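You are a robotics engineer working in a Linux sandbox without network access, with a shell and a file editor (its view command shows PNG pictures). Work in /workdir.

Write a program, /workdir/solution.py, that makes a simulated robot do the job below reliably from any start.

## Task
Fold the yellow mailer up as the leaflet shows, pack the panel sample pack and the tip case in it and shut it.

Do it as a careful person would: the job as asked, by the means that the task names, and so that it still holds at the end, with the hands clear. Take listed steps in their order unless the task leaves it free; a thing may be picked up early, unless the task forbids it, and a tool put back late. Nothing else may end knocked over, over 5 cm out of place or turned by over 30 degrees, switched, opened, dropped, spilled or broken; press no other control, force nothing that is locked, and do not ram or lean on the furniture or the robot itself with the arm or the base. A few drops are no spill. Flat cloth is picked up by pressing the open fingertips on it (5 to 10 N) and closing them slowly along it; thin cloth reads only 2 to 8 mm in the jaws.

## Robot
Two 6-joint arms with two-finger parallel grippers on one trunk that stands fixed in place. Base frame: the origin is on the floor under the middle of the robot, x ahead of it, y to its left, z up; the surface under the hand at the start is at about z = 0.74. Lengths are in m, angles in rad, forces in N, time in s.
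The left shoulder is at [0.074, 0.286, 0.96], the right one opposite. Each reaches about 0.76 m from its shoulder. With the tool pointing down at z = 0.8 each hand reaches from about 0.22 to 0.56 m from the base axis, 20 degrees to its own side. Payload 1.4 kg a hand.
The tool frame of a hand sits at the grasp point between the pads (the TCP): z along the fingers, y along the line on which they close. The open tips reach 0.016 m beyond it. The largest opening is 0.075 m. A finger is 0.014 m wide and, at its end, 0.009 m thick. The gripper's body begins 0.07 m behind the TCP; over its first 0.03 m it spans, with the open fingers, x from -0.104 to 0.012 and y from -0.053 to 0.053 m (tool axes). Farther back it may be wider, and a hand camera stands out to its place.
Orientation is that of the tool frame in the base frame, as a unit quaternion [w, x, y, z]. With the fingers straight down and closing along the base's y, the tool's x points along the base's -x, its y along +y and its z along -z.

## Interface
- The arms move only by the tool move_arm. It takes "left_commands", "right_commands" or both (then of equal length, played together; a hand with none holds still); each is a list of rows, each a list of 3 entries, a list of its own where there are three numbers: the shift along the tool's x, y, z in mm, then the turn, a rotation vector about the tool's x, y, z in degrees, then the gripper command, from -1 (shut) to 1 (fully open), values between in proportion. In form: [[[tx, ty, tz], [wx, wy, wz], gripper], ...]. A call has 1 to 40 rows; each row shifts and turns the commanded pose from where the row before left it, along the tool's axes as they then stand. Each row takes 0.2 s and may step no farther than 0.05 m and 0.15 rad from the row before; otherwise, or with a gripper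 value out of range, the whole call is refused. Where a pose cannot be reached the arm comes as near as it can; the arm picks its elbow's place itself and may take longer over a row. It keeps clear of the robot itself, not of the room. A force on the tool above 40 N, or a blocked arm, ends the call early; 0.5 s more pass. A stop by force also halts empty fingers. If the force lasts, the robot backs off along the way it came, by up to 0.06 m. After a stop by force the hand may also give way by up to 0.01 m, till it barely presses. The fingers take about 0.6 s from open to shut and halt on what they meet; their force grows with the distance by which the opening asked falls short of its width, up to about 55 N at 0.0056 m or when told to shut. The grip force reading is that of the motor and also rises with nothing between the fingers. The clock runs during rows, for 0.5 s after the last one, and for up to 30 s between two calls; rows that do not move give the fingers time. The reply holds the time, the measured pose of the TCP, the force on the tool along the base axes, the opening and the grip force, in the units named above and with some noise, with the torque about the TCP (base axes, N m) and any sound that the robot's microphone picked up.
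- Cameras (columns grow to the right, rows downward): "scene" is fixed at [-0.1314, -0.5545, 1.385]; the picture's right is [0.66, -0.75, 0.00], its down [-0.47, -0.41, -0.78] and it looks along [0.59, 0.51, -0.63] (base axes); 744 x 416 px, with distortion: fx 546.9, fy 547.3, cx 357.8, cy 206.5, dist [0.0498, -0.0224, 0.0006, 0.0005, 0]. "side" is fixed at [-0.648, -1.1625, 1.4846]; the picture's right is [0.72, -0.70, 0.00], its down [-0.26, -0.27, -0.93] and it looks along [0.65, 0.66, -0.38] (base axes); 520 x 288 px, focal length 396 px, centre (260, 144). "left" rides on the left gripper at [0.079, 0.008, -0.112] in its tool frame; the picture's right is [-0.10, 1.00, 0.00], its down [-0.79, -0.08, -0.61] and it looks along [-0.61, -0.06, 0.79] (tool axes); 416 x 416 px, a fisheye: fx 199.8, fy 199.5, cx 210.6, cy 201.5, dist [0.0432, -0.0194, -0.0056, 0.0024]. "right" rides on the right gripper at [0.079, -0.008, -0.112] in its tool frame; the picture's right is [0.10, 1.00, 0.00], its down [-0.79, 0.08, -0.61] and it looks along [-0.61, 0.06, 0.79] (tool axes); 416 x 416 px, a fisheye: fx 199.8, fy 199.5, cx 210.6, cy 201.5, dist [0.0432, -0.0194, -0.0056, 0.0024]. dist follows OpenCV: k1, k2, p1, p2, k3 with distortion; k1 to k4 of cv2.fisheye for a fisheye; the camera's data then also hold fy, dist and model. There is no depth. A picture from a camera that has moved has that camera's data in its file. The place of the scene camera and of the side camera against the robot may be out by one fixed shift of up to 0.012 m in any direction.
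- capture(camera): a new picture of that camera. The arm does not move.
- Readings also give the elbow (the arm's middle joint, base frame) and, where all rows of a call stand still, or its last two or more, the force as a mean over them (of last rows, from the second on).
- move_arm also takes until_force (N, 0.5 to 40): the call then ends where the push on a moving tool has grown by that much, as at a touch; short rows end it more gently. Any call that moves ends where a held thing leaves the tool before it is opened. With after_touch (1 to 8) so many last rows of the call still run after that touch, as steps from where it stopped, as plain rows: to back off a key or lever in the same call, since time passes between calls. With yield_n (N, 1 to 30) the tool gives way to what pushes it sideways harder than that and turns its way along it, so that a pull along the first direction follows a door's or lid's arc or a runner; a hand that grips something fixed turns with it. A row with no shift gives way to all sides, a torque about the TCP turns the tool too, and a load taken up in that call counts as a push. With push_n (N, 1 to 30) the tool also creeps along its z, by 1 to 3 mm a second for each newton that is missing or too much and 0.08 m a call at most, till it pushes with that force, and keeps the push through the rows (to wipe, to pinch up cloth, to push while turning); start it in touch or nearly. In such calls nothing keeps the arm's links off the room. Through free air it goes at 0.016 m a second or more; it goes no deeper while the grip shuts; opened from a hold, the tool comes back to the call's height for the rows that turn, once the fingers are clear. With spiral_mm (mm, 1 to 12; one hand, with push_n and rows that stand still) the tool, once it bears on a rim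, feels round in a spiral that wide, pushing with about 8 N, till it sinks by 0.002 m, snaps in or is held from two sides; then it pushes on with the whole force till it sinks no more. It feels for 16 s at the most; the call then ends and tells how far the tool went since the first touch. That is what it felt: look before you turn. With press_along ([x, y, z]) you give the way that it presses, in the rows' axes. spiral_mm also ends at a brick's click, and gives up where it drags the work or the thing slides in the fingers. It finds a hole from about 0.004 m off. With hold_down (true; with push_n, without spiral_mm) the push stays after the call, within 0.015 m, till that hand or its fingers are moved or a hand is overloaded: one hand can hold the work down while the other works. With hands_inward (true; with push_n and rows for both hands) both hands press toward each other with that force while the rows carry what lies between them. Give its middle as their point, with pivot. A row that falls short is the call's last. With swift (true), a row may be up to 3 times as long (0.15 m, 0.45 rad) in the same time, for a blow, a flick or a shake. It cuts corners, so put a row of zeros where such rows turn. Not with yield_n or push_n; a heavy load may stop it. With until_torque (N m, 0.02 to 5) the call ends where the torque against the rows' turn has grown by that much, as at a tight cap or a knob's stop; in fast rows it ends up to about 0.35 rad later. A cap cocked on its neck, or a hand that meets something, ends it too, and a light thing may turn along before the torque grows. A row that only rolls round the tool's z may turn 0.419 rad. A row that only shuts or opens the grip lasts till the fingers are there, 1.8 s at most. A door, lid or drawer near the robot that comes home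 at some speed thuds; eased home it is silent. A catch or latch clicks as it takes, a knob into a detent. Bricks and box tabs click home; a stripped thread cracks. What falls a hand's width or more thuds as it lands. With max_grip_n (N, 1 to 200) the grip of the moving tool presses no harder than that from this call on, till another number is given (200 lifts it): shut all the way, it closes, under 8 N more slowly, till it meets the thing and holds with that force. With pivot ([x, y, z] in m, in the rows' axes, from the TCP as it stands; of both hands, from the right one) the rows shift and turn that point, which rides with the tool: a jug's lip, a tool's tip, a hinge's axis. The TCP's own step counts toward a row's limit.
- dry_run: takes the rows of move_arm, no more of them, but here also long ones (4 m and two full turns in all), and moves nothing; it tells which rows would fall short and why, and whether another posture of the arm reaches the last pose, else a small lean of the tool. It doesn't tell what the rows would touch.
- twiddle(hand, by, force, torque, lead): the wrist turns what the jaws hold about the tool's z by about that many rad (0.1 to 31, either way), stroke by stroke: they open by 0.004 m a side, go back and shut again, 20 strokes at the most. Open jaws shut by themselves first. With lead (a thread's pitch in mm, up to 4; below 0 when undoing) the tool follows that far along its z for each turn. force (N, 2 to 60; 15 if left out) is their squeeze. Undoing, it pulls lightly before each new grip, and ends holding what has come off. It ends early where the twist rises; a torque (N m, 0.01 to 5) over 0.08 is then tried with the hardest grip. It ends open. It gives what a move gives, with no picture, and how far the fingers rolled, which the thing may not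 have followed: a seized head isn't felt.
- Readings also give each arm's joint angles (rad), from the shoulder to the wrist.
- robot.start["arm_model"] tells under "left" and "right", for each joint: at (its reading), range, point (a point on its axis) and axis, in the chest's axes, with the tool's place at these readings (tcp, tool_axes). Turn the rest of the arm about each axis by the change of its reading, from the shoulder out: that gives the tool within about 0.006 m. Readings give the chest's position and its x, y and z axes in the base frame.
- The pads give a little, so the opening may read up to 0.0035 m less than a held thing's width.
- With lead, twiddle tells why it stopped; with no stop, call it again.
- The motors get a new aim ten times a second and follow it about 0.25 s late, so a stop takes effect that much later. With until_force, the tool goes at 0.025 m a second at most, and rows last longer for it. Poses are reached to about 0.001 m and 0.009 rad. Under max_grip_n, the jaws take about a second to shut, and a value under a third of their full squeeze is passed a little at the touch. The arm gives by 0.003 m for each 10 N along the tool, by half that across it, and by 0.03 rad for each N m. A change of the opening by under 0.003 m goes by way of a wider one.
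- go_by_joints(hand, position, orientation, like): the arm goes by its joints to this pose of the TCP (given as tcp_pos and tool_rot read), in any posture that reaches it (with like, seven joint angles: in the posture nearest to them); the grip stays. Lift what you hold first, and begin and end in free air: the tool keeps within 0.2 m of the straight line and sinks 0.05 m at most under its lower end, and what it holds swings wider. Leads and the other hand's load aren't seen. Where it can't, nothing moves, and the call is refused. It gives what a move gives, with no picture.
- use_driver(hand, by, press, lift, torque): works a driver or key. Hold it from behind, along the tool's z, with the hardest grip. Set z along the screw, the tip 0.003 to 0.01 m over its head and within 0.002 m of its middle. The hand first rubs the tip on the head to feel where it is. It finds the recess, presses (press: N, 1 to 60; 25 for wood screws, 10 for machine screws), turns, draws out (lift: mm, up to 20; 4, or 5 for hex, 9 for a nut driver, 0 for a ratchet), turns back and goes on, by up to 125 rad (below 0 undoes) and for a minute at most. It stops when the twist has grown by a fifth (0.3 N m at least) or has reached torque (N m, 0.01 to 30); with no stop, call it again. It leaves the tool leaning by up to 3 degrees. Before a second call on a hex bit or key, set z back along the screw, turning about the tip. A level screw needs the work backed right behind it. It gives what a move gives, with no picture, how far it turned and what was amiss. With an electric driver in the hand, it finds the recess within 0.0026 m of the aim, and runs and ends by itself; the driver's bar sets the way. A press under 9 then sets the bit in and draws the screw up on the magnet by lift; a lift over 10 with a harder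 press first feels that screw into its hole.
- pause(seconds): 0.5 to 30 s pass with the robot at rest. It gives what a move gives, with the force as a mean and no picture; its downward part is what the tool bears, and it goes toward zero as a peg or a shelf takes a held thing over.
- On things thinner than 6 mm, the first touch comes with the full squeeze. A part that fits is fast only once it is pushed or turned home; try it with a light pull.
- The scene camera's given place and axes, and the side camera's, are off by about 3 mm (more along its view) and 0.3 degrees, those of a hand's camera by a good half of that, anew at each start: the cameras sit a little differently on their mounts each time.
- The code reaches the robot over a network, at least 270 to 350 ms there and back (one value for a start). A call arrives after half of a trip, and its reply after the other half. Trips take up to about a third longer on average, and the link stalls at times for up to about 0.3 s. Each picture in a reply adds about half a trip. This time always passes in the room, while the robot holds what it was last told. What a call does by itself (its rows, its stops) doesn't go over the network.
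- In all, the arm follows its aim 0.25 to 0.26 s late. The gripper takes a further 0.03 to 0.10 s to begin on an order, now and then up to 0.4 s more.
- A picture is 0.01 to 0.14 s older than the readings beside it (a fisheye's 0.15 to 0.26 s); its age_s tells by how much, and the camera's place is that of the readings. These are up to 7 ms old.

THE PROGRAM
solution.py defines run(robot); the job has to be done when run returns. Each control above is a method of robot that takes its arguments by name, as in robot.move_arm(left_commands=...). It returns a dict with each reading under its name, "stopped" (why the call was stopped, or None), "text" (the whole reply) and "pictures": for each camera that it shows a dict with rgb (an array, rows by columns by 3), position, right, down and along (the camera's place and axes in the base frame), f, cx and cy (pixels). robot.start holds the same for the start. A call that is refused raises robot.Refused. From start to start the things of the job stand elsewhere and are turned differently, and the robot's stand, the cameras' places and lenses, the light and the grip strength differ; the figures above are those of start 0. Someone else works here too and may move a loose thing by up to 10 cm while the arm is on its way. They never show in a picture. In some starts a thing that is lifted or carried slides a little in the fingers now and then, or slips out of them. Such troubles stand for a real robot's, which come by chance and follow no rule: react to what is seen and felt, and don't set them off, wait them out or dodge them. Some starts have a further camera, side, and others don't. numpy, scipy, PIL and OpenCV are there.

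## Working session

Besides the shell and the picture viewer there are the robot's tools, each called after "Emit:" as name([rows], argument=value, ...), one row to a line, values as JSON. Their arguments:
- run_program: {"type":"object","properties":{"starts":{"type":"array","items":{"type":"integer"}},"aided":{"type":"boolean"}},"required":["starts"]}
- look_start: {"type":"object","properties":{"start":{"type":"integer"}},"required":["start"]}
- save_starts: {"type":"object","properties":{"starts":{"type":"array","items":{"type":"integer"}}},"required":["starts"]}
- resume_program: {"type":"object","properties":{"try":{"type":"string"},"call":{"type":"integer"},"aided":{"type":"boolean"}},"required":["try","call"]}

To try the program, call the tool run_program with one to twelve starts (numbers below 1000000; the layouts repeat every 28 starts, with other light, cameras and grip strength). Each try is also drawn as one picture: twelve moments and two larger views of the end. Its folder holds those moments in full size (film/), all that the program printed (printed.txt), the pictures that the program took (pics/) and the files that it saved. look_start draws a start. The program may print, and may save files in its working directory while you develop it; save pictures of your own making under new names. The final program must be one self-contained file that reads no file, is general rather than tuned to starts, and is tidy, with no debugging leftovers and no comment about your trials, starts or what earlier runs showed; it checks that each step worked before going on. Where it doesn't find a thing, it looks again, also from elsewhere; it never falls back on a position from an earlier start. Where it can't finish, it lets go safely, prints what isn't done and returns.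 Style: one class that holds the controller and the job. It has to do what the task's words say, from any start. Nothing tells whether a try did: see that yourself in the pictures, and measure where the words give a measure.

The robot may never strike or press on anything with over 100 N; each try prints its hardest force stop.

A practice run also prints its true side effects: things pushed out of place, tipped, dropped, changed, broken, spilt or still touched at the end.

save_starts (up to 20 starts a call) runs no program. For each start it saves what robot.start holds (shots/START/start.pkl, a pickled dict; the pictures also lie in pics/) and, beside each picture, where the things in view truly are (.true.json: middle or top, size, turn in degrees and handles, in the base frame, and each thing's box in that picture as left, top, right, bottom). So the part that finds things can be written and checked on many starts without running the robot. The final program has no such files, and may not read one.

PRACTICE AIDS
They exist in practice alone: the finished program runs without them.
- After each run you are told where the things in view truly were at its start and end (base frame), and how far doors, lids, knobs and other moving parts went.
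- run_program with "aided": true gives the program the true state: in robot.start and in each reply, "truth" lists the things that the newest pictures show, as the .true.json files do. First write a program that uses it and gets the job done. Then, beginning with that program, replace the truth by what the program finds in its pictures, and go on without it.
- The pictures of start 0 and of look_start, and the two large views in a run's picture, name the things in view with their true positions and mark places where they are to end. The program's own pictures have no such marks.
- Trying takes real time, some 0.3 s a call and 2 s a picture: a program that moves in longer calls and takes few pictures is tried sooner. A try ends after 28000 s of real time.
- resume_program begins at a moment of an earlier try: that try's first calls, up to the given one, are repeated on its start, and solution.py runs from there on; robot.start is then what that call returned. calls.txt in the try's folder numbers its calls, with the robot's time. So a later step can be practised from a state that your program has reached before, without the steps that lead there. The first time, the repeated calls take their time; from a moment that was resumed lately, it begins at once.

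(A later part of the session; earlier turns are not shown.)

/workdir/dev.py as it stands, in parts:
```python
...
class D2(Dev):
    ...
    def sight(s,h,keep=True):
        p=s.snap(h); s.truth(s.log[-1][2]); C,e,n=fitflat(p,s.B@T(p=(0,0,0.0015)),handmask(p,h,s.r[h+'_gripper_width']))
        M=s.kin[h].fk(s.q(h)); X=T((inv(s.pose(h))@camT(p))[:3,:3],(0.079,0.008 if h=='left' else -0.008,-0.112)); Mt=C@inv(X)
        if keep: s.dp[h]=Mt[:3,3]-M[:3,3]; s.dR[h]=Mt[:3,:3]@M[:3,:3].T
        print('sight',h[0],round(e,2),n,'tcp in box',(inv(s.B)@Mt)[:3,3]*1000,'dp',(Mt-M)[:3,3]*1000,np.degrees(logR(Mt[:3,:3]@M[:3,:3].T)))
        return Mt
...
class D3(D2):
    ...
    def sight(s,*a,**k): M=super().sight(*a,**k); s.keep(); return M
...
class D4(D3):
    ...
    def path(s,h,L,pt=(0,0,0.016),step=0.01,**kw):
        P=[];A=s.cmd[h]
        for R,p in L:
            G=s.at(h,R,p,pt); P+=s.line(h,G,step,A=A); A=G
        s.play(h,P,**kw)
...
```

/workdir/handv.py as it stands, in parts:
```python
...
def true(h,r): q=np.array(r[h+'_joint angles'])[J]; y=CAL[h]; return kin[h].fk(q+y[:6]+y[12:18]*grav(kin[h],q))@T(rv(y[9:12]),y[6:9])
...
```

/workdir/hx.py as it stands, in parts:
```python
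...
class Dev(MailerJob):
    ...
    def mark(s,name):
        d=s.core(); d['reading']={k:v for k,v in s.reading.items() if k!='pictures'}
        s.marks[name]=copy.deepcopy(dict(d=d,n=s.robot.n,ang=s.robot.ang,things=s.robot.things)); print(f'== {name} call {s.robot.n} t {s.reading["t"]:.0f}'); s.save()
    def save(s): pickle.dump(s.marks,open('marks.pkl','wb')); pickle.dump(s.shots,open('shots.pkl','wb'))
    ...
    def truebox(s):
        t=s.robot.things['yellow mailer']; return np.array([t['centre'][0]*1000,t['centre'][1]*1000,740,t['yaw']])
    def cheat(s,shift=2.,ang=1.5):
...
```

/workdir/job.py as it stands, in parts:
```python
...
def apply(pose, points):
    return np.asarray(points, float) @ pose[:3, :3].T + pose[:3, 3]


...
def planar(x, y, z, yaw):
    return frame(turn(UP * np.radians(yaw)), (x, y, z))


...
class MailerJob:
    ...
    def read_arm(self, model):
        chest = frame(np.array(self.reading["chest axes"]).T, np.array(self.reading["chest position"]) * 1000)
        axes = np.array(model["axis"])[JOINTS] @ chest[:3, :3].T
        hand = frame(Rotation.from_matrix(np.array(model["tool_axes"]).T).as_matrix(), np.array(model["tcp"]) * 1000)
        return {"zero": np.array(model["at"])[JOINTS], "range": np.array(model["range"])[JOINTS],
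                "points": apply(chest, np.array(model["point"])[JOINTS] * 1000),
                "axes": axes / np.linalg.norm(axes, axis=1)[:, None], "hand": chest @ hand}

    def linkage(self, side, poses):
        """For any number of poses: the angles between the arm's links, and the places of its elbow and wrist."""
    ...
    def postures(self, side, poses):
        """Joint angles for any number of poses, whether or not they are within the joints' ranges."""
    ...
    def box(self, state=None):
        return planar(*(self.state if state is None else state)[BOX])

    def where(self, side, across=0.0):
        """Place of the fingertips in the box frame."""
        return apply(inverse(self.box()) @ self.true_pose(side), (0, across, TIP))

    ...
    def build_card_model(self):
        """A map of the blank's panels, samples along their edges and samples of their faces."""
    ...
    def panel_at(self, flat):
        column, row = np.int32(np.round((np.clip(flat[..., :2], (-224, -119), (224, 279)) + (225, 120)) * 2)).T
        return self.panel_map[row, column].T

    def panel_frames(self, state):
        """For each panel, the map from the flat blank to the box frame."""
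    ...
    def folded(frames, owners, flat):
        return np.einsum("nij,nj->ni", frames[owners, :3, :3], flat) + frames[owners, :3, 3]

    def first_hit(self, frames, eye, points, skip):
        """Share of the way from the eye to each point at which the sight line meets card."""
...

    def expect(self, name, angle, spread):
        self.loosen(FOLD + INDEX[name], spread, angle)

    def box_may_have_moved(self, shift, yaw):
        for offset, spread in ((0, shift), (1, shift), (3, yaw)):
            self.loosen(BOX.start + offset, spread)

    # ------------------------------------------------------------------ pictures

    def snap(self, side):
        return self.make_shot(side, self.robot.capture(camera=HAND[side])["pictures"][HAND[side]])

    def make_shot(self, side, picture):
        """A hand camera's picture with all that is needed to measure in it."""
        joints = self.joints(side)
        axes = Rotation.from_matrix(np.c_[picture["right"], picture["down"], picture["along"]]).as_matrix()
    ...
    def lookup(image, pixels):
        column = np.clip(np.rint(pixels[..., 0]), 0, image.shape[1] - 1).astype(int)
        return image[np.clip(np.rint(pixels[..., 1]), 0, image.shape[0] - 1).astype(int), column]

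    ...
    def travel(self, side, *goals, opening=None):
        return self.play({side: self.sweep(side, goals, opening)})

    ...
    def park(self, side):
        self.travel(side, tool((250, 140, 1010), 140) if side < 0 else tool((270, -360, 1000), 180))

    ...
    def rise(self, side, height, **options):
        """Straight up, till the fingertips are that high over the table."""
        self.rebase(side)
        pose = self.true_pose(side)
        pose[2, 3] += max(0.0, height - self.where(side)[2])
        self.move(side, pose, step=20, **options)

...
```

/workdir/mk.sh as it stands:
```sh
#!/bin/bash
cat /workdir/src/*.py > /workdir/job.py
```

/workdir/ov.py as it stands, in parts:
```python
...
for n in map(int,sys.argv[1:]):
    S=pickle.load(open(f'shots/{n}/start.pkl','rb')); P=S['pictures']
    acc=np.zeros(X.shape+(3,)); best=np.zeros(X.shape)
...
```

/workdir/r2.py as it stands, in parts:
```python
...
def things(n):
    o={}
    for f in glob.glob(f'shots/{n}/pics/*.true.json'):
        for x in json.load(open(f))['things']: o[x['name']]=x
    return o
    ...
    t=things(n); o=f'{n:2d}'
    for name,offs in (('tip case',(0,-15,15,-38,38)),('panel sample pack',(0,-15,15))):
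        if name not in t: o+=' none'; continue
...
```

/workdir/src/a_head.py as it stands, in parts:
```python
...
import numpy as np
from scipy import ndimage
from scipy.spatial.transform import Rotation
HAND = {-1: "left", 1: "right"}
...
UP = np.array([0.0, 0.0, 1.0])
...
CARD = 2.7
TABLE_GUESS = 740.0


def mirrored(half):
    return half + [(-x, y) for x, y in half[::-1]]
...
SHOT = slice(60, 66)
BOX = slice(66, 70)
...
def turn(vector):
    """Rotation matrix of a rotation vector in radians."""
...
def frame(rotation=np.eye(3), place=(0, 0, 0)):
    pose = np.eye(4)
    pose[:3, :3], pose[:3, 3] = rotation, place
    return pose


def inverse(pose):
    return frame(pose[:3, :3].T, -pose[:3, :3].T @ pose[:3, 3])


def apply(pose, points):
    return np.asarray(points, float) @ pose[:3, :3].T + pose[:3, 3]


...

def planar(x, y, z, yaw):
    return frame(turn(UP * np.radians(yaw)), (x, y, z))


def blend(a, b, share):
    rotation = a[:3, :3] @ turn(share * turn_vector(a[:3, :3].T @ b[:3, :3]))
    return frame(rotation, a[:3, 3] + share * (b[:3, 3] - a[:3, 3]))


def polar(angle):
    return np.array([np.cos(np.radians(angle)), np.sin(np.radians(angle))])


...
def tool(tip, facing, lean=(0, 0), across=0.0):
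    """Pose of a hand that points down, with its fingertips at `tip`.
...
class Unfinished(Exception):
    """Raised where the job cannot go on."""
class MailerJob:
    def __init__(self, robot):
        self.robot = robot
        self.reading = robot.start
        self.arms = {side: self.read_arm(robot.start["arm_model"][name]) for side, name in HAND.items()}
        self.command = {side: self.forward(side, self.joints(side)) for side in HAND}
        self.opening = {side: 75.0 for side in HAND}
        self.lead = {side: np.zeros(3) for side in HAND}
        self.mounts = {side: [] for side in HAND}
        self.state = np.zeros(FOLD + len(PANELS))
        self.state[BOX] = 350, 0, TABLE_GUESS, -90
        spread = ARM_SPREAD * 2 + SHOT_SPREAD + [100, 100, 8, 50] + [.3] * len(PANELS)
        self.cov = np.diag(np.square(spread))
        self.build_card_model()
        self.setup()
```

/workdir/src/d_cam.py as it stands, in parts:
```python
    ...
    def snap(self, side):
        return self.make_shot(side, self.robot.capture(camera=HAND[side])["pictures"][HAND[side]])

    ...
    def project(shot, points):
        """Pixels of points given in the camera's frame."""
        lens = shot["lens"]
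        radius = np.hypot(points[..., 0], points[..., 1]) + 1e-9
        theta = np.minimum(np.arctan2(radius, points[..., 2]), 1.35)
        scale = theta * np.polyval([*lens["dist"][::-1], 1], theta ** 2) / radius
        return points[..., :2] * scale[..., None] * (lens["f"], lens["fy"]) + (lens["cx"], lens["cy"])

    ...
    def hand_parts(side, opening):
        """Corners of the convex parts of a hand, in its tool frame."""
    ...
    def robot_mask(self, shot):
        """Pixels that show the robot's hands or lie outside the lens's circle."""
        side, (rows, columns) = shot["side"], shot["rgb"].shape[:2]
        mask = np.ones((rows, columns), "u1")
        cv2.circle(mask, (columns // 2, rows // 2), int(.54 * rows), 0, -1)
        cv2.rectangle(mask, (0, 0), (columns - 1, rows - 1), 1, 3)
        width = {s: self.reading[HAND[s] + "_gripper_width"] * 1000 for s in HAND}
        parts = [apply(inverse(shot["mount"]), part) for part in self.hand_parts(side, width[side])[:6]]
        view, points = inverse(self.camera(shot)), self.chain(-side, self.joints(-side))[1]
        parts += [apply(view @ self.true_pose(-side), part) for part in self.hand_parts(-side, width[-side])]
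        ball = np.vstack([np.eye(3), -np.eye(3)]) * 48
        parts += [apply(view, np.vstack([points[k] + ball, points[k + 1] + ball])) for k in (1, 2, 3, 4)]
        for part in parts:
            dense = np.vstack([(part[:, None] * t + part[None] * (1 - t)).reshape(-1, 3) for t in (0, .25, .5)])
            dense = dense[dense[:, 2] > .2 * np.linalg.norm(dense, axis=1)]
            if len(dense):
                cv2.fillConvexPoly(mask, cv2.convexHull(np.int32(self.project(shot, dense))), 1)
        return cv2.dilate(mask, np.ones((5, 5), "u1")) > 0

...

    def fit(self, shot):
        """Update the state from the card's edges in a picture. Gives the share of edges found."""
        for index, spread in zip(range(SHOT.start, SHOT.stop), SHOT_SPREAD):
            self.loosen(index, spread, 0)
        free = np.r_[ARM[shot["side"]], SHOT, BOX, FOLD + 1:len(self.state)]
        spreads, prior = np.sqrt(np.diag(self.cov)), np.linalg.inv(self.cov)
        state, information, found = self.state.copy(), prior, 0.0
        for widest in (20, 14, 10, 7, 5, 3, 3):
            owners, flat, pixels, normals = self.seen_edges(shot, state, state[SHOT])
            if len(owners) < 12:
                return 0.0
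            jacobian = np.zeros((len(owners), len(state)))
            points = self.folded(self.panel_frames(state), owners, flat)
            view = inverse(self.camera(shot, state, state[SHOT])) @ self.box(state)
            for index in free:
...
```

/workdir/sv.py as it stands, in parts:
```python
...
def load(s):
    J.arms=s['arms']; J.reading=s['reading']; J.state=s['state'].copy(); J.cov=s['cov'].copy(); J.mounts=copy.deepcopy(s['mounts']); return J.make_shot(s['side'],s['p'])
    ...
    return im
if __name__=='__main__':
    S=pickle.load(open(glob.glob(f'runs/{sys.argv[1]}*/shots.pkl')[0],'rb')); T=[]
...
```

View /workdir/v/a.png

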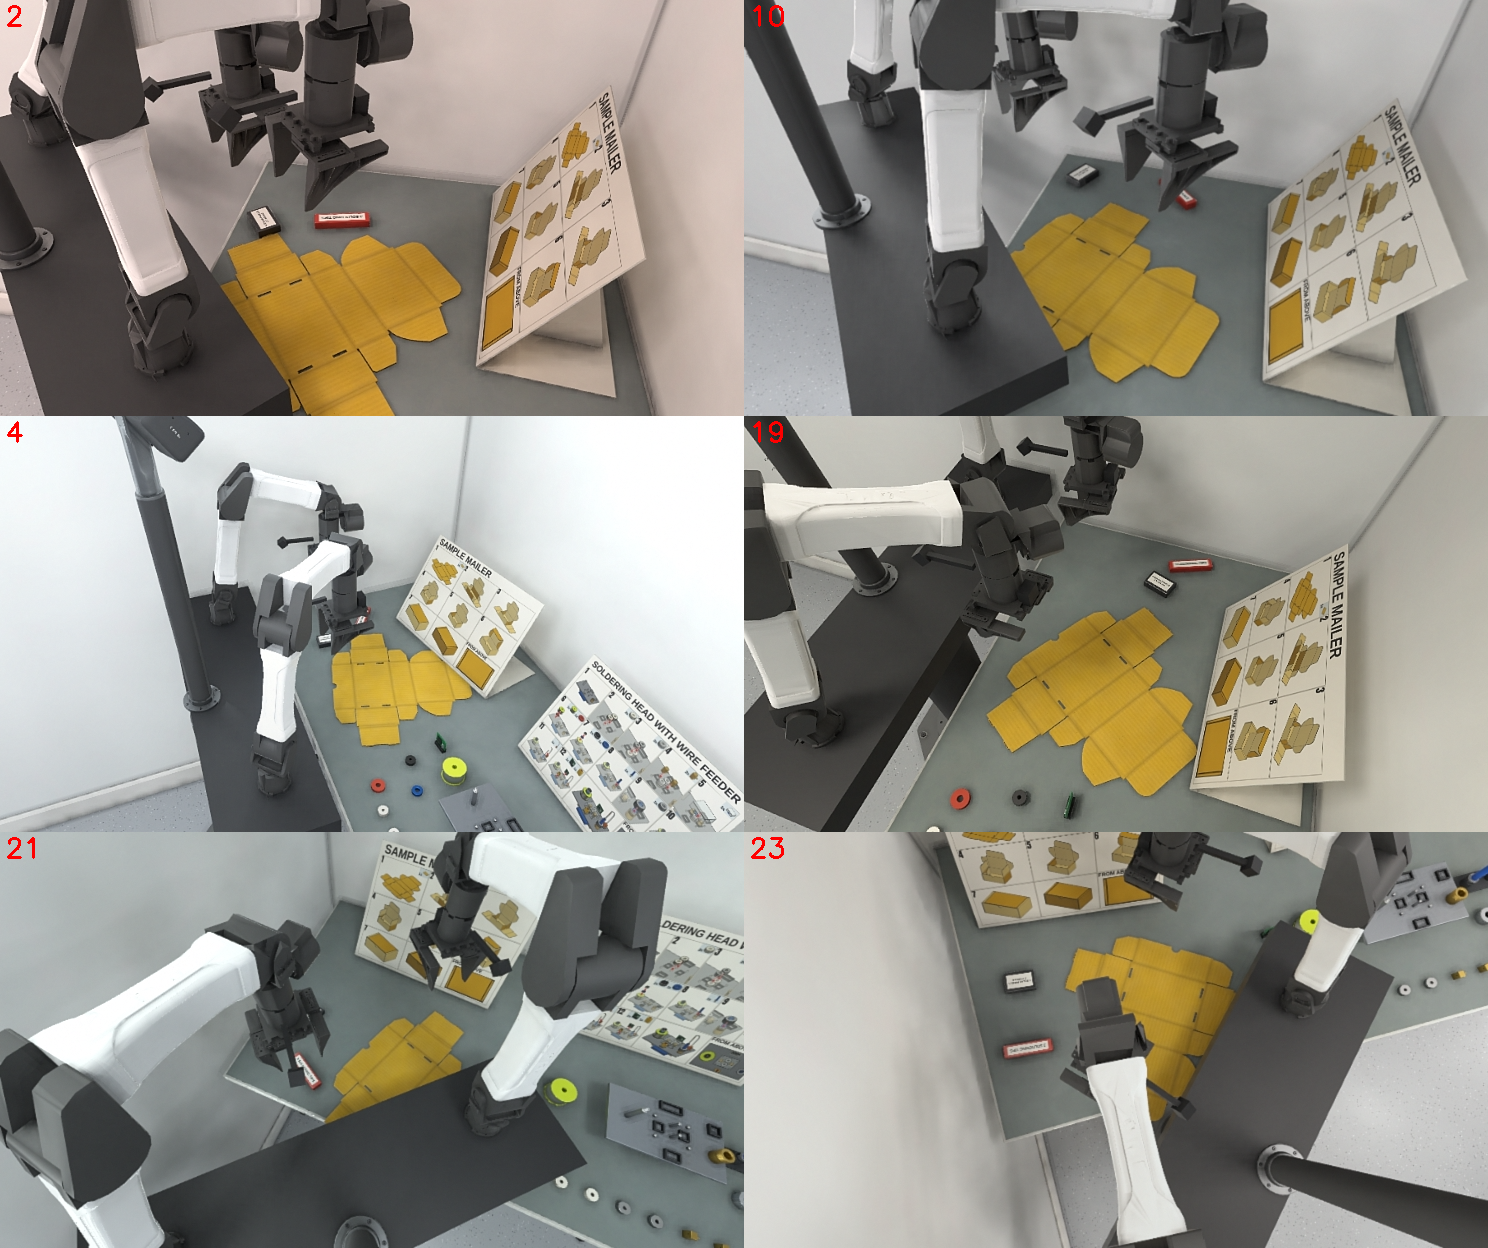

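```bash
cd /workdir; cat > m1.py <<'E'
from design import *
import json
def things(n):
    o={}
    for f in glob.glob(f'shots/{n}/pics/*.true.json'):
        for x in json.load(open(f))['things']: o[x['name']]=x
    return o
def proj(p,P):
    R=np.c_[p['right'],p['down'],p['along']]; c=(P-np.array(p['position'])*1000)@R
    xy=c[...,:2]/np.maximum(c[...,2:],1); r2=(xy**2).sum(-1,keepdims=True); d=p.get('dist',[0]*5)
    xy=xy*(1+d[0]*np.minimum(r2,1)+d[1]*np.minimum(r2,1)**2)
    return xy*(p['f'],p.get('fy',p['f']))+(p['cx'],p['cy'])
def table(rgb,seeds):
    lg=np.log(cv2.GaussianBlur(rgb.astype('f4'),(0,0),1.2)+8)
    ref=np.median(J.lookup(lg,seeds),0); d=lg-ref; b=d.mean(2); ch=np.abs(d-b[...,None]).max(2)
    g=np.hypot(cv2.Sobel(b,-1,1,0),cv2.Sobel(b,-1,0,1))/8
    m=(np.abs(b)<.4)&(ch<.05)&(g<.02)
    m=cv2.morphologyEx(m.astype('u1'),cv2.MORPH_OPEN,np.ones((3,3)))
    lab=ndimage.label(m)[0]; s=J.lookup(lab,seeds); ok=np.abs(J.lookup(b,seeds))<.15
    keep=np.isin(lab,np.unique(s[ok&(s>0)]))
    return cv2.dilate(keep.astype('u1'),np.ones((5,5)))>0
if __name__=='__main__':
  xs=np.arange(900,0,-5.); ys=np.arange(550,-700,-5.); X,Y=np.meshgrid(xs,ys,indexing='ij'); G=np.stack([X,Y,0*X+740],-1); tiles=[]
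  for n in range(28):
    if n==7: continue
    t=things(n); p=pickle.load(open(f'shots/{n}/start.pkl','rb'))['pictures']['scene']; m=t['yellow mailer']; B=planar(m['centre'][0]*1000,m['centre'][1]*1000,740,m['yaw'])
    ring=(J.edge_point+25*J.edge_normal)[J.edge_cut]; ring=ring[J.panel_at(ring)<0]; seeds=proj(p,apply(B,ring)); rgb=p['rgb']; H,W=rgb.shape[:2]
    seeds=seeds[(seeds>0).all(1)&(seeds<(W,H)).all(1)]; c=J.lookup(rgb,seeds).astype(float); seeds=seeds[(c[:,1]>75)&(c[:,1]<190)&(c[:,1]>c[:,0]*.97)]
    k=table(rgb,seeds); uv=proj(p,G); ins=(uv>0).all(-1)&(uv<(W,H)).all(-1)
    im=J.lookup(rgb,uv)*ins[...,None]; fr=J.lookup(k,uv)&ins; im=im.copy(); im[fr]=(0,150,0)
    px=lambda q:np.int32(np.c_[(550-q[:,1])/5,(900-q[:,0])/5])
    for nm,col in (('tip case',(255,0,0)),('panel sample pack',(0,0,255))):
        it=t[nm]; P=planar(it['centre'][0]*1000,it['centre'][1]*1000,740,it['yaw']); a,b=np.array(it['size'][:2])*500
        cv2.fillPoly(im,[px(apply(P,[(a,b,0),(-a,b,0),(-a,-b,0),(a,-b,0)]))],col)
    for pn in PANELS.values():
        o=np.c_[pn[3],np.zeros(len(pn[3]))]; cv2.polylines(im,[px(apply(planar(335,-140,740,-95),o))],True,(0,255,255))
    cv2.putText(im,str(n),(5,20),0,.7,(255,0,0),2); tiles.append(im)
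  while len(tiles)%7: tiles.append(tiles[0]*0)
  cv2.imwrite('v/a.png',np.vstack([np.hstack(tiles[i:i+7]) for i in range(0,len(tiles),7)])[...,::-1])
E
python3 m1.py
```

```text
(no output)
```

View /workdir/v/a.png

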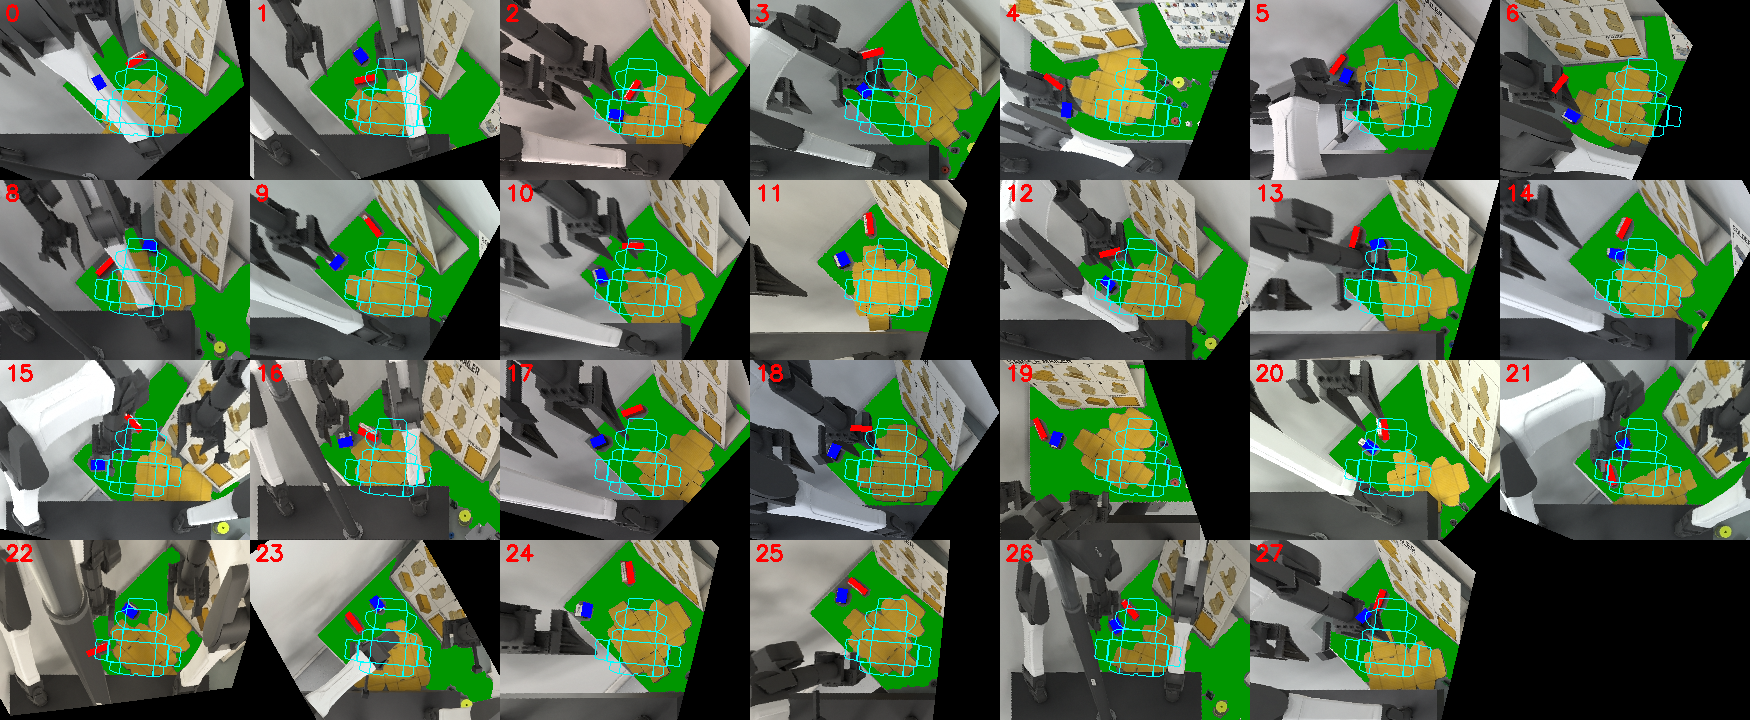

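```bash
cd /workdir
python3 - <<'E'
import re
s=open('src/a_head.py').read()
s=s.replace('''def planar(x, y, z, yaw):
    return frame(turn(UP * np.radians(yaw)), (x, y, z))
''','''def planar(x, y, z, yaw):
    """Level pose, or an array of them."""
    x, y, z, yaw = np.broadcast_arrays(x, y, z, np.radians(yaw))
    cos, sin, zero = np.cos(yaw), np.sin(yaw), np.zeros(yaw.shape)
    entries = [cos, -sin, zero, x, sin, cos, zero, y, zero, zero, zero + 1, z, zero, zero, zero, zero + 1]
    return np.stack(entries, -1).reshape(*yaw.shape, 4, 4)


def lattice(*axes):
    return np.stack(np.meshgrid(*axes, indexing="ij"), -1)
''')
s=s.replace('''    return np.asarray(points, float) @ pose[:3, :3].T + pose[:3, 3]
''','''    """Points moved by a pose, or by each of an array of poses."""
    points = np.asarray(points, float)
    shift = pose[..., None, :3, 3] if pose.ndim > 2 and points.ndim > 1 else pose[..., :3, 3]
    return points @ np.swapaxes(pose[..., :3, :3], -1, -2) + shift
''')
s=s.replace('''TABLE_GUESS = 740.0
''','''TABLE_GUESS = 740.0
MAP_CORNER, MAP_STEP, MAP_SIZE = np.array([0.0, -750.0]), 5.0, (190, 290)
ITEMS = {"tip case": (104, 26, 17), "sample pack": (66, 44, 18)}
''')
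s=s.replace('''        self.build_card_model()
''','''        self.walls, self.items = [], {}
        self.clutter = self.support = np.full(MAP_SIZE[::-1], 300.0)
        self.build_card_model()
''')
open('src/a_head.py','w').write(s)

s=open('src/d_cam.py').read()
s=s.replace('''        for part in parts:
            dense =''','''        parts += [apply(view, lattice((-90, 170), (y, y + 110), (790, 848)).reshape(-1, 3)) for y in range(-440, 440, 110)]
        for part in parts:
            dense =''')
s=s.replace('''    def fit(self, shot):
        """Update the state from the card's edges in a picture. Gives the share of edges found."""
''','''    def silhouette(self, shot, state):
        """Points of the box frame that should look like card (+1) and points that should not (-1)."""
        frames, eye = self.panel_frames(state), (inverse(self.box(state)) @ self.camera(shot, state))[:3, 3]
        owners, points, normals = self.edge_owner[::3], self.edge_point[::3], self.edge_normal[::3]
        beside = self.folded(frames, owners, points + 7 * normals)
        bare = np.isinf(self.first_hit(frames, eye, beside, -1)) & (beside[:, 2] > -1)
        within = np.vstack([self.folded(frames, owners, points - 6 * normals)[bare],
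                            self.folded(frames, self.face_owner[::3], self.face_point[::3])])
        return np.vstack([within, beside[bare]]), np.r_[np.ones(len(within)), -np.ones(bare.sum())]

    def search(self, shot, shift, yaw):
        """The state with the box where its outline fits a picture best, and a score of that fit."""
        points, signs = self.silhouette(shot, self.state)
        evidence = cv2.GaussianBlur(np.where(shot["hidden"], 0, 2 * shot["card"] - 1).astype("f4"), (0, 0), 1.5)
        view, step = inverse(self.camera(shot)), np.array([24.0, 24, 0, 10])
        shifts, yaws = (size * np.arange(-(reach // size), reach // size + 1) for reach, size in ((shift, 24), (yaw, 10)))
        places = self.state[BOX] + lattice(shifts, shifts, 0, yaws).reshape(-1, 4)
        for _ in range(5):
            scores = np.concatenate([self.lookup(evidence, self.project(shot, apply(view @ planar(*part.T), points))) @ signs
                                     for part in np.array_split(places, len(places) // 2000 + 1)])
            best, step = places[np.argsort(-scores)[:12]], step / 2
            places = (best[:, None] + step * lattice((-1, 0, 1), (-1, 0, 1), 0, (-1, 0, 1)).reshape(-1, 4)).reshape(-1, 4)
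            places = np.unique(places, axis=0)
        state = self.state.copy()
        state[BOX] = best[0]
        return state, scores.max() / len(points)

    def fit(self, shot, start=None):
        """Update the state from the card's edges in a picture. Gives the share of edges found."""
''')
s=s.replace("state, information, found = self.state.copy(), prior, 0.0","state, information, found = (self.state if start is None else start).copy(), prior, 0.0\n        state[SHOT] = 0")
open('src/d_cam.py','w').write(s)
E
cat > src/e_plan.py <<'E'

    # ------------------------------------------------------------------ the table and what is on it

    def bare_table(self, shot):
        """Pixels of the even surface that surrounds the flat blank."""
        shade = np.log(cv2.GaussianBlur(shot["rgb"], (0, 0), 1.0) + 8)
        ring = (self.edge_point + 20 * self.edge_normal)[self.edge_cut]
        seeds = self.project(shot, apply(inverse(self.camera(shot)) @ self.box(), ring[self.panel_at(ring) < 0]))
        seeds = seeds[~self.lookup(shot["hidden"] | shot["card"], seeds)]
        if len(seeds) < 30:
            return np.zeros(shot["card"].shape, bool)
        shade -= np.median(self.lookup(shade, seeds), 0)
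        bright = shade.mean(2)
        slope = np.hypot(cv2.Sobel(bright, -1, 1, 0), cv2.Sobel(bright, -1, 0, 1)) / 8
        even = (np.abs(bright) < .4) & (np.abs(shade - bright[..., None]).max(2) < .05) & (slope < .022) & ~shot["hidden"]
        labels = ndimage.label(ndimage.binary_opening(even, np.ones((3, 3))))[0]
        votes = np.bincount(self.lookup(labels * (np.abs(bright) < .15), seeds), minlength=labels.max() + 1)
        votes[0] = 0
        return ndimage.binary_dilation(votes[labels] > 2, iterations=2)

    def map_table(self, shots):
        """Find the table's extent, the walls around it and the clutter on it."""
        cells = lattice(*(np.arange(size) for size in MAP_SIZE), 0)[:, :, 0].swapaxes(0, 1) * MAP_STEP
        cells += (*MAP_CORNER, self.state[BOX][2])
        free = np.zeros(cells.shape[:2], bool)
        for shot in shots:
            camera = self.camera(shot)
            steep = camera[2, 3] - cells[..., 2] > .42 * np.linalg.norm(cells - camera[:3, 3], axis=-1)
            free |= self.lookup(self.bare_table(shot), self.project(shot, apply(inverse(camera), cells))) & steep
        own = ndimage.binary_dilation(self.panel_at(apply(inverse(self.box()), cells)) >= 0, iterations=3)
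        own |= self.item_room(cells) < 22
        labels = ndimage.label(ndimage.binary_opening(free | own, iterations=2))[0]
        free &= labels == np.bincount(labels[own]).argmax()
        hull = cv2.convexHull(cv2.findNonZero(ndimage.binary_opening(free, iterations=2).astype("u1")))
        table = cv2.fillConvexPoly(np.zeros(free.shape, "u1"), hull, 1) > 0
        corners = cv2.approxPolyDP(hull, 3, True)[:, 0] * MAP_STEP + MAP_CORNER
        self.walls = []
        for a, b in zip(corners, np.roll(corners, -1, 0)):
            normal = np.array([b[1] - a[1], a[0] - b[0]]) / np.linalg.norm(b - a)
            normal *= np.sign(normal @ (a - corners.mean(0)))
            if np.linalg.norm(b - a) > 150 and all(normal @ (a - arm["points"][0, :2]) > 60 for arm in self.arms.values()):
                self.walls.append((normal, normal @ a))
        signed = lambda mask: (ndimage.distance_transform_edt(mask) - ndimage.distance_transform_edt(~mask)) * MAP_STEP
        blocked = ndimage.binary_erosion(table, iterations=3) & ~free & ~own
        self.support, self.clutter = signed(table), signed(~ndimage.binary_opening(blocked, np.ones((2, 2))))

    def mapped(self, layer, points):
        return self.lookup(layer, (points[..., :2] - MAP_CORNER) / MAP_STEP)

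    def room(self, points):
        """Free space round points: to the walls, and to clutter, which is taken to be the higher the larger it is."""
        gap = self.mapped(self.clutter, points)
        gap = np.maximum(gap, points[..., 2] - self.state[BOX][2] - 50 + 2 * np.minimum(gap, 0))
        for normal, offset in self.walls:
            gap = np.minimum(gap, offset - points[..., :2] @ normal)
        return gap

    def item_room(self, points, skip=None):
        gap = np.full(points.shape[:-1], 300.0)
        for name, pose in self.items.items():
            if name != skip:
                beyond = np.abs(apply(inverse(pose), points)) - np.array(ITEMS[name]) * (.5, .5, 1)
                gap = np.minimum(gap, np.linalg.norm(np.maximum(beyond, 0), axis=-1) + np.minimum(beyond[..., :2].max(-1), 0))
        return gap

    def ease(self, side, poses):
        """How far (about mm) each pose is from the arm's limits, the robot's own body and the room."""
        angles, elbow, wrist = self.linkage(side, poses)
        joints, (low, high) = self.postures(side, poses), self.arms[side]["range"].T
        limits = np.degrees(np.minimum(np.minimum(joints - low, high - joints).min(-1) - .05, (angles[..., 2] - .3) / 2))
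        points = apply(poses.reshape(-1, 4, 4), np.vstack(self.hand_parts(side, 50)[4:])).reshape(*poses.shape[:-2], -1, 3)
        body = np.maximum(points[..., 0] - 192, points[..., 2] - 965).min(-1)
        table = points[..., 2].min(-1) - self.state[BOX][2] - 8
        room = np.minimum(self.room(points).min(-1) - 12, np.minimum(self.room(wrist), self.room(elbow)) - 70)
        return np.minimum.reduce([2 * limits, body, 3 * table, room])

    # ------------------------------------------------------------------ finding things

    def find_item(self, shot, name):
        """Pose of an item that lies on the table, from the outline of its colour, and how badly it fits; or None."""
        red, green, blue = cv2.GaussianBlur(shot["rgb"], (0, 0), .5).transpose(2, 0, 1)
        level = np.median(green[~shot["hidden"] & ~shot["card"]])
        if name == "tip case":
            colour = (red > 1.5 * green + 5) & (red > 1.5 * blue + 5) & (green - blue < .25 * (red - blue))
        else:
            colour = np.maximum(np.maximum(red, green), blue) < .55 * level
        labels = ndimage.label(ndimage.binary_closing(colour & ~shot["hidden"], np.ones((3, 3))), np.ones((3, 3)))[0]
        camera, table = self.camera(shot), self.state[BOX][2]
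        view, ways = inverse(camera), polar(np.arange(0, 360, 15))
        corners = lattice((-.5, .5), (-.5, .5), (0, 1)).reshape(-1, 3) * ITEMS[name]
        outline = lambda place: (self.project(shot, apply(view @ planar(*place[:2], table, place[2]), corners)) @ ways).max(0)
        cells = lattice(np.arange(150, 900, 10), np.arange(-600, 600, 10), table + 9).reshape(-1, 3)
        pixels, best = self.project(shot, apply(view, cells)), None
        for label in np.flatnonzero(np.bincount(labels.ravel()) > 25)[1:]:
            blob = np.argwhere(labels == label)[:, ::-1]
            start = cells[np.linalg.norm(pixels - blob.mean(0), axis=1).argmin(), :2]
            seen = (blob @ ways).max(0) + .4
            fit = min((least_squares(lambda place: outline(place) - seen, (*start, yaw), max_nfev=20) for yaw in (0, 60, 120)),
                      key=lambda result: result.cost)
            size = np.mean(seen[:12] + seen[12:])
            misfit = (np.sqrt(np.mean(fit.fun ** 2)) + .3) / size
            if misfit < .06 and (best is None or misfit < best[1]):
                best = planar(*fit.x[:2], table, fit.x[2]), misfit
        return best

    def survey(self):
        """Look over the table from high up, find the blank, and map what is around it."""
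        shots = []
        for side in HAND:
            self.park(-side)
            for y, facing, lean in ((-side * 60 - 50, 180, 8), (-side * 80 - 60, 180 - side * 25, 35), (-side * 60 - 40, 180 + side * 40, 30)):
                self.travel(side, tool((330 + lean, y, 990), facing, lean * polar(facing)), opening=75)
                shots.append(self.snap(side))
        self.state[BOX] = 400, -50, TABLE_GUESS, 0
        found = [self.search(shot, 340, 180) for shot in shots]
        order = np.argsort([-score for _, score in found])
        if found[order[0]][1] < .3:
            raise Unfinished("the mailer is not in sight")
        self.state = found[order[0]][0]
        for index in order:
            self.fit(shots[index], self.search(shots[index], 75, 10)[0])
        self.note_items(shots)
        self.map_table(shots)
        return shots

    def note_items(self, shots):
        for name in ITEMS:
            found = [sight for sight in (self.find_item(shot, name) for shot in shots) if sight]
            if found:
                self.items[name] = min(found, key=lambda sight: sight[1])[0]

    def calibrate(self):
        """Look at the blank from many sides and heights, to learn how each arm truly stands."""
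        shots = []
        for side in (1, -1):
            self.park(-side)
            shoulder = self.arms[side]["points"][0]
            for swing, lean, height, aside in ((0, (0, 0), 160, 0), (-80, (0, 0), 110, 0), (80, (0, 0), 110, 0), (70, (0, 25), 80, 40),
                                               (0, (25, 0), 80, 40), (-70, (0, -25), 80, -40), (-90, (35, 0), 70, 0)):
                middle = apply(self.box(), (0, 40, height))
                heading = np.degrees(np.arctan2(*(shoulder - middle)[1::-1]))
                shifts = lattice(np.arange(-100, 201, 20), np.arange(-100, 101, 20), 0).reshape(-1, 3)
                poses = planar(*middle, heading) @ planar(*shifts.T, 0) @ tool((0, aside, 0), swing, lean)
                eases = self.ease(side, poses)
                best = np.argmax(4 * np.minimum(eases, 25) - np.linalg.norm(shifts, axis=1))
                if eases[best] > 10:
                    self.travel(side, poses[best])
                    shots.append(self.snap(side))
                    self.fit(shots[-1], self.search(shots[-1], 25, 0)[0])
            self.rise(side, 200)
        return shots
E
sed -i 's/^from scipy import ndimage/from scipy import ndimage\nfrom scipy.optimize import least_squares/' src/a_head.py
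./mk.sh; cat > solution.py <<'E'
import sys; sys.path.insert(0,'/workdir')
from hx import *
def run(robot):
  d=Dev(robot); d.keep=[]
  try:
    s=d.survey(); print('box',d.state[BOX],d.truebox()); d.mark('survey')
    s+=d.calibrate(); d.gauge=d.truebox()-d.state[BOX]; print('gauge',d.gauge,len(s)); d.note_items(s); d.map_table(s); d.mark('cal')
  finally: d.save()
E
python3 -c "import job"
```

```text
(no output)
```

Emit:
run_program(starts=[2,19,23], aided=true)

```text
start 2: the program ran to its end; ended at 82 s after 36 calls; force stops 0; side effects: none; picture: runs/077_start2/film.png
truly, at the start (base frame, m): yellow mailer middle [0.264, -0.273, 0.741], turned -97.0 degrees; panel sample pack middle [0.328, -0.032, 0.749], turned 83.0 degrees; yellow mailer inside top [0.268, -0.274, 0.743], turned -97.0 degrees; tip case middle [0.451, -0.114, 0.748], turned 148.0 degrees; yellow mailer left inner wall middle [0.285, -0.091, 0.741], turned to 0.0 degrees (shut 90.0, open 0.0); yellow mailer left wall top middle [0.281, -0.123, 0.741], turned to 0.0 degrees (shut 90.0, open 0.0); yellow mailer left outer wall middle [0.278, -0.156, 0.741], turned to 0.0 degrees (shut 90.0, open 0.0); yellow mailer left front ear middle [0.195, -0.156, 0.741], turned to -0.0 degrees (shut 90.0, open 0.0); yellow mailer left back ear middle [0.358, -0.175, 0.741], turned to 0.0 degrees (shut 90.0, open 0.0); yellow mailer back wall middle [0.347, -0.283, 0.741], turned to -0.0 degrees (shut 90.0, open 0.0); yellow mailer front wall middle [0.181, -0.264, 0.741], turned to 0.0 degrees (shut 90.0, open 0.0); yellow mailer right outer wall middle [0.251, -0.391, 0.741], turned to -0.0 degrees (shut 90.0, open 0.0); yellow mailer left lid wing middle [0.44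, -0.194, 0.741], turned to 0.0 degrees (shut 90.0, open 0.0); yellow mailer right back ear middle [0.333, -0.391, 0.741], turned to 0.0 degrees (shut 90.0, open 0.0); yellow mailer right front ear middle [0.17, -0.372, 0.741], turned to -0.0 degrees (shut 90.0, open 0.0); yellow mailer right wall top middle [0.247, -0.423, 0.741], turned to 0.0 degrees (shut 90.0, open 0.0)
truly, at the end (base frame, m): yellow mailer middle [0.264, -0.273, 0.741], turned -97.0 degrees; panel sample pack middle [0.328, -0.032, 0.749], turned 83.0 degrees; yellow mailer inside top [0.268, -0.274, 0.743], turned -97.0 degrees; tip case middle [0.451, -0.114, 0.748], turned 148.0 degrees; yellow mailer back wall middle [0.347, -0.283, 0.741], turned to -0.0 degrees (shut 90.0, open 0.0); yellow mailer lid middle [0.428, -0.292, 0.741], turned to -0.0 degrees (shut 90.0, open 0.0); yellow mailer left back ear middle [0.358, -0.175, 0.741], turned to 0.0 degrees (shut 90.0, open 0.0); yellow mailer left lid wing middle [0.44, -0.194, 0.741], turned to 0.0 degrees (shut 90.0, open 0.0); yellow mailer left outer wall middle [0.278, -0.156, 0.741], turned to 0.0 degrees (shut 90.0, open 0.0); yellow mailer right back ear middle [0.333, -0.391, 0.741], turned to 0.0 degrees (shut 90.0, open 0.0); yellow mailer right lid wing middle [0.418, -0.39, 0.741], turned to 0.0 degrees (shut 90.0, open 0.0); yellow mailer tuck flap middle [0.506, -0.301, 0.741], turned to -0.0 degrees (shut 90.0, open 0.0); yellow mailer left wall top middle [0.281, -0.123, 0.741], turned to 0.0 degrees (shut 90.0, open 0.0); yellow mailer right outer wall middle [0.251, -0.391, 0.741], turned to -0.0 degrees (shut 90.0, open 0.0); yellow mailer front wall middle [0.181, -0.264, 0.741], turned to 0.0 degrees (shut 90.0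, open 0.0); yellow mailer left inner wall middle [0.285, -0.091, 0.741], turned to 0.0 degrees (shut 90.0, open 0.0)
truly, parts that move: yellow mailer left inner wall turns from 90 (shut) to 0 (open) degrees: 0 at the start, 0 to 0 on the way, 0 at the end; yellow mailer left wall top turns from 90 (shut) to 0 (open) degrees: 0 at the start, 0 to 0 on the way, 0 at the end; yellow mailer left outer wall turns from 90 (shut) to 0 (open) degrees: 0 at the start, 0 to 0 on the way, 0 at the end; yellow mailer left front ear turns from 90 (shut) to 0 (open) degrees: -0 at the start, -0 to -0 on the way, -0 at the end; yellow mailer left back ear turns from 90 (shut) to 0 (open) degrees: 0 at the start, 0 to 0 on the way, 0 at the end; yellow mailer back wall turns from 90 (shut) to 0 (open) degrees: -0 at the start, -0 to -0 on the way, -0 at the end; yellow mailer front wall turns from 90 (shut) to 0 (open) degrees: 0 at the start, 0 to 0 on the way, 0 at the end; yellow mailer right outer wall turns from 90 (shut) to 0 (open) degrees: -0 at the start, -0 to -0 on the way, -0 at the end
box [ 257.8 -269.7  735.   -96.5] [ 264. -273.  740.  -97.]
== survey call 14 t 22
gauge [11.2 -2.4 -2.1 -0.3] 15
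== cal call 36 t 82

start 19: the program ran to its end; ended at 110 s after 46 calls; force stops 0; side effects: none; picture: runs/077_start19/film.png
truly, at the start (base frame, m): yellow mailer middle [0.417, -0.006, 0.741], turned -122.0 degrees; panel sample pack middle [0.506, 0.271, 0.749], turned -19.0 degrees; yellow mailer inside top [0.421, -0.008, 0.743], turned -122.0 degrees; tip case middle [0.562, 0.352, 0.748], turned 23.0 degrees; yellow mailer right front ear middle [0.29, -0.054, 0.741], turned to -0.0 degrees (shut 90.0, open 0.0); yellow mailer right outer wall middle [0.354, -0.106, 0.741], turned to -0.0 degrees (shut 90.0, open 0.0); yellow mailer right wall top middle [0.337, -0.134, 0.741], turned to 0.0 degrees (shut 90.0, open 0.0); yellow mailer front wall middle [0.347, 0.038, 0.741], turned to 0.0 degrees (shut 90.0, open 0.0); yellow mailer right inner wall middle [0.319, -0.161, 0.741], turned to 0.0 degrees (shut 90.0, open 0.0); yellow mailer left front ear middle [0.406, 0.13, 0.741], turned to -0.0 degrees (shut 90.0, open 0.0); yellow mailer right back ear middle [0.429, -0.142, 0.741], turned to 0.0 degrees (shut 90.0, open 0.0); yellow mailer back wall middle [0.488, -0.051, 0.741], turned to -0.0 degrees (shut 90.0, open 0.0); yellow mailer left wall top middle [0.498, 0.121, 0.741], turned to 0.0 degrees (shut 90.0, open 0.0); yellow mailer left inner wall middle [0.515, 0.149, 0.741], turned to 0.0 degrees (shut 90.0, open 0.0); yellow mailer left outer wall middle [0.48, 0.094, 0.741], turned to -0.0 degrees (shut 90.0, open 0.0); brake nut middle [0.395, -0.28, 0.747], turned -90.0 degrees
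truly, at the end (base frame, m): yellow mailer middle [0.417, -0.006, 0.741], turned -122.0 degrees; panel sample pack middle [0.506, 0.271, 0.749], turned -19.0 degrees; yellow mailer inside top [0.421, -0.008, 0.743], turned -122.0 degrees; tip case middle [0.562, 0.352, 0.748], turned 23.0 degrees; yellow mailer back wall middle [0.488, -0.051, 0.741], turned to -0.0 degrees (shut 90.0, open 0.0); yellow mailer front wall middle [0.347, 0.038, 0.741], turned to 0.0 degrees (shut 90.0, open 0.0); yellow mailer left back ear middle [0.545, 0.042, 0.741], turned to 0.0 degrees (shut 90.0, open 0.0); yellow mailer right back ear middle [0.429, -0.142, 0.741], turned to 0.0 degrees (shut 90.0, open 0.0); yellow mailer left outer wall middle [0.48, 0.094, 0.741], turned to -0.0 degrees (shut 90.0, open 0.0); yellow mailer right outer wall middle [0.354, -0.106, 0.741], turned to -0.0 degrees (shut 90.0, open 0.0); yellow mailer lid middle [0.557, -0.095, 0.741], turned to -0.0 degrees (shut 90.0, open 0.0); yellow mailer left wall top middle [0.498, 0.121, 0.741], turned to 0.0 degrees (shut 90.0, open 0.0); yellow mailer right wall top middle [0.337, -0.134, 0.741], turned to 0.0 degrees (shut 90.0, open 0.0); yellow mailer left front ear middle [0.406, 0.13, 0.741], turned to -0.0 degrees (shut 90.0, open 0.0); yellow mailer right front ear middle [0.29, -0.054, 0.741], turned to -0.0 degrees (shut 90.0, open 0.0); yellow mailer left lid wing middle [0.61, -0.011, 0.741], turned to 0.0 degrees (shut 90.0, open 0.0)
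truly, parts that move: yellow mailer right front ear turns from 90 (shut) to 0 (open) degrees: -0 at the start, -0 to -0 on the way, -0 at the end; yellow mailer right outer wall turns from 90 (shut) to 0 (open) degrees: -0 at the start, -0 to -0 on the way, -0 at the end; yellow mailer right wall top turns from 90 (shut) to 0 (open) degrees: 0 at the start, 0 to 0 on the way, 0 at the end; yellow mailer front wall turns from 90 (shut) to 0 (open) degrees: 0 at the start, 0 to 0 on the way, 0 at the end; yellow mailer right inner wall turns from 90 (shut) to 0 (open) degrees: 0 at the start, 0 to 0 on the way, 0 at the end; yellow mailer left front ear turns from 90 (shut) to 0 (open) degrees: -0 at the start, -0 to -0 on the way, -0 at the end; yellow mailer right back ear turns from 90 (shut) to 0 (open) degrees: 0 at the start, 0 to 0 on the way, 0 at the end; yellow mailer back wall turns from 90 (shut) to 0 (open) degrees: -0 at the start, -0 to -0 on the way, -0 at the end
box [ 422.6   -7.   741.6 -122.5] [ 417.   -6.  740. -122.]
== survey call 14 t 26
gauge [-3.9 -0.2 -0.1  0.3] 20
== cal call 46 t 110

start 23: the program ran to its end; ended at 105 s after 44 calls; force stops 0; side effects: none; picture: runs/077_start23/film.png
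truly, at the start (base frame, m): yellow mailer middle [0.296, -0.217, 0.741], turned 12.0 degrees; panel sample pack middle [0.584, -0.087, 0.749], turned 38.0 degrees; yellow mailer inside top [0.295, -0.213, 0.743], turned 12.0 degrees; tip case middle [0.492, 0.032, 0.748], turned 39.0 degrees; yellow mailer tuck flap middle [0.243, 0.021, 0.741], turned to -0.0 degrees (shut 90.0, open 0.0); yellow mailer lid middle [0.26, -0.056, 0.741], turned to -0.0 degrees (shut 90.0, open 0.0); yellow mailer front wall middle [0.314, -0.299, 0.741], turned to 0.0 degrees (shut 90.0, open 0.0); yellow mailer right lid wing middle [0.356, -0.034, 0.741], turned to 0.0 degrees (shut 90.0, open 0.0); yellow mailer right front ear middle [0.42, -0.274, 0.741], turned to -0.0 degrees (shut 90.0, open 0.0); yellow mailer left lid wing middle [0.164, -0.077, 0.741], turned to 0.0 degrees (shut 90.0, open 0.0); yellow mailer back wall middle [0.278, -0.136, 0.741], turned to -0.0 degrees (shut 90.0, open 0.0); yellow mailer left front ear middle [0.208, -0.321, 0.741], turned to -0.0 degrees (shut 90.0, open 0.0); yellow mailer right back ear middle [0.384, -0.114, 0.741], turned to 0.0 degrees (shut 90.0, open 0.0); yellow mailer right outer wall middle [0.411, -0.192, 0.741], turned to -0.0 degrees (shut 90.0, open 0.0); yellow mailer right wall top middle [0.443, -0.185, 0.741], turned to 0.0 degrees (shut 90.0, open 0.0); yellow mailer left back ear middle [0.172, -0.161, 0.741], turned to 0.0 degrees (shut 90.0, open 0.0)
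truly, at the end (base frame, m): yellow mailer middle [0.296, -0.217, 0.741], turned 12.0 degrees; panel sample pack middle [0.584, -0.087, 0.749], turned 38.0 degrees; yellow mailer inside top [0.295, -0.213, 0.743], turned 12.0 degrees; tip case middle [0.492, 0.032, 0.748], turned 39.0 degrees; yellow mailer right back ear middle [0.384, -0.114, 0.741], turned to 0.0 degrees (shut 90.0, open 0.0); yellow mailer right outer wall middle [0.411, -0.192, 0.741], turned to -0.0 degrees (shut 90.0, open 0.0); yellow mailer right wall top middle [0.443, -0.185, 0.741], turned to 0.0 degrees (shut 90.0, open 0.0); yellow mailer back wall middle [0.278, -0.136, 0.741], turned to -0.0 degrees (shut 90.0, open 0.0); yellow mailer right inner wall middle [0.475, -0.178, 0.741], turned to 0.0 degrees (shut 90.0, open 0.0); yellow mailer right lid wing middle [0.356, -0.034, 0.741], turned to 0.0 degrees (shut 90.0, open 0.0); yellow mailer right front ear middle [0.42, -0.274, 0.741], turned to -0.0 degrees (shut 90.0, open 0.0); yellow mailer lid middle [0.26, -0.056, 0.741], turned to -0.0 degrees (shut 90.0, open 0.0); yellow mailer front wall middle [0.314, -0.299, 0.741], turned to 0.0 degrees (shut 90.0, open 0.0); yellow mailer left front ear middle [0.208, -0.321, 0.741], turned to -0.0 degrees (shut 90.0, open 0.0); yellow mailer left back ear middle [0.172, -0.161, 0.741], turned to 0.0 degrees (shut 90.0, open 0.0); yellow mailer left outer wall middle [0.181, -0.243, 0.741], turned to -0.0 degrees (shut 90.0, open 0.0)
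truly, parts that move: yellow mailer tuck flap turns from 90 (shut) to 0 (open) degrees: -0 at the start, -0 to -0 on the way, -0 at the end; yellow mailer lid turns from 90 (shut) to 0 (open) degrees: -0 at the start, -0 to -0 on the way, -0 at the end; yellow mailer front wall turns from 90 (shut) to 0 (open) degrees: 0 at the start, 0 to 0 on the way, 0 at the end; yellow mailer right lid wing turns from 90 (shut) to 0 (open) degrees: 0 at the start, 0 to 0 on the way, 0 at the end; yellow mailer right front ear turns from 90 (shut) to 0 (open) degrees: -0 at the start, -0 to -0 on the way, -0 at the end; yellow mailer left lid wing turns from 90 (shut) to 0 (open) degrees: 0 at the start, 0 to 0 on the way, 0 at the end; yellow mailer back wall turns from 90 (shut) to 0 (open) degrees: -0 at the start, -0 to -0 on the way, -0 at the end; yellow mailer left front ear turns from 90 (shut) to 0 (open) degrees: -0 at the start, -0 to -0 on the way, -0 at the end
box [ 293.6 -218.   739.2   12.2] [ 296. -217.  740.   12.]
== survey call 14 t 24
gauge [ 5.1  1.5 -2.2 -0.1] 19
== cal call 44 t 104
```

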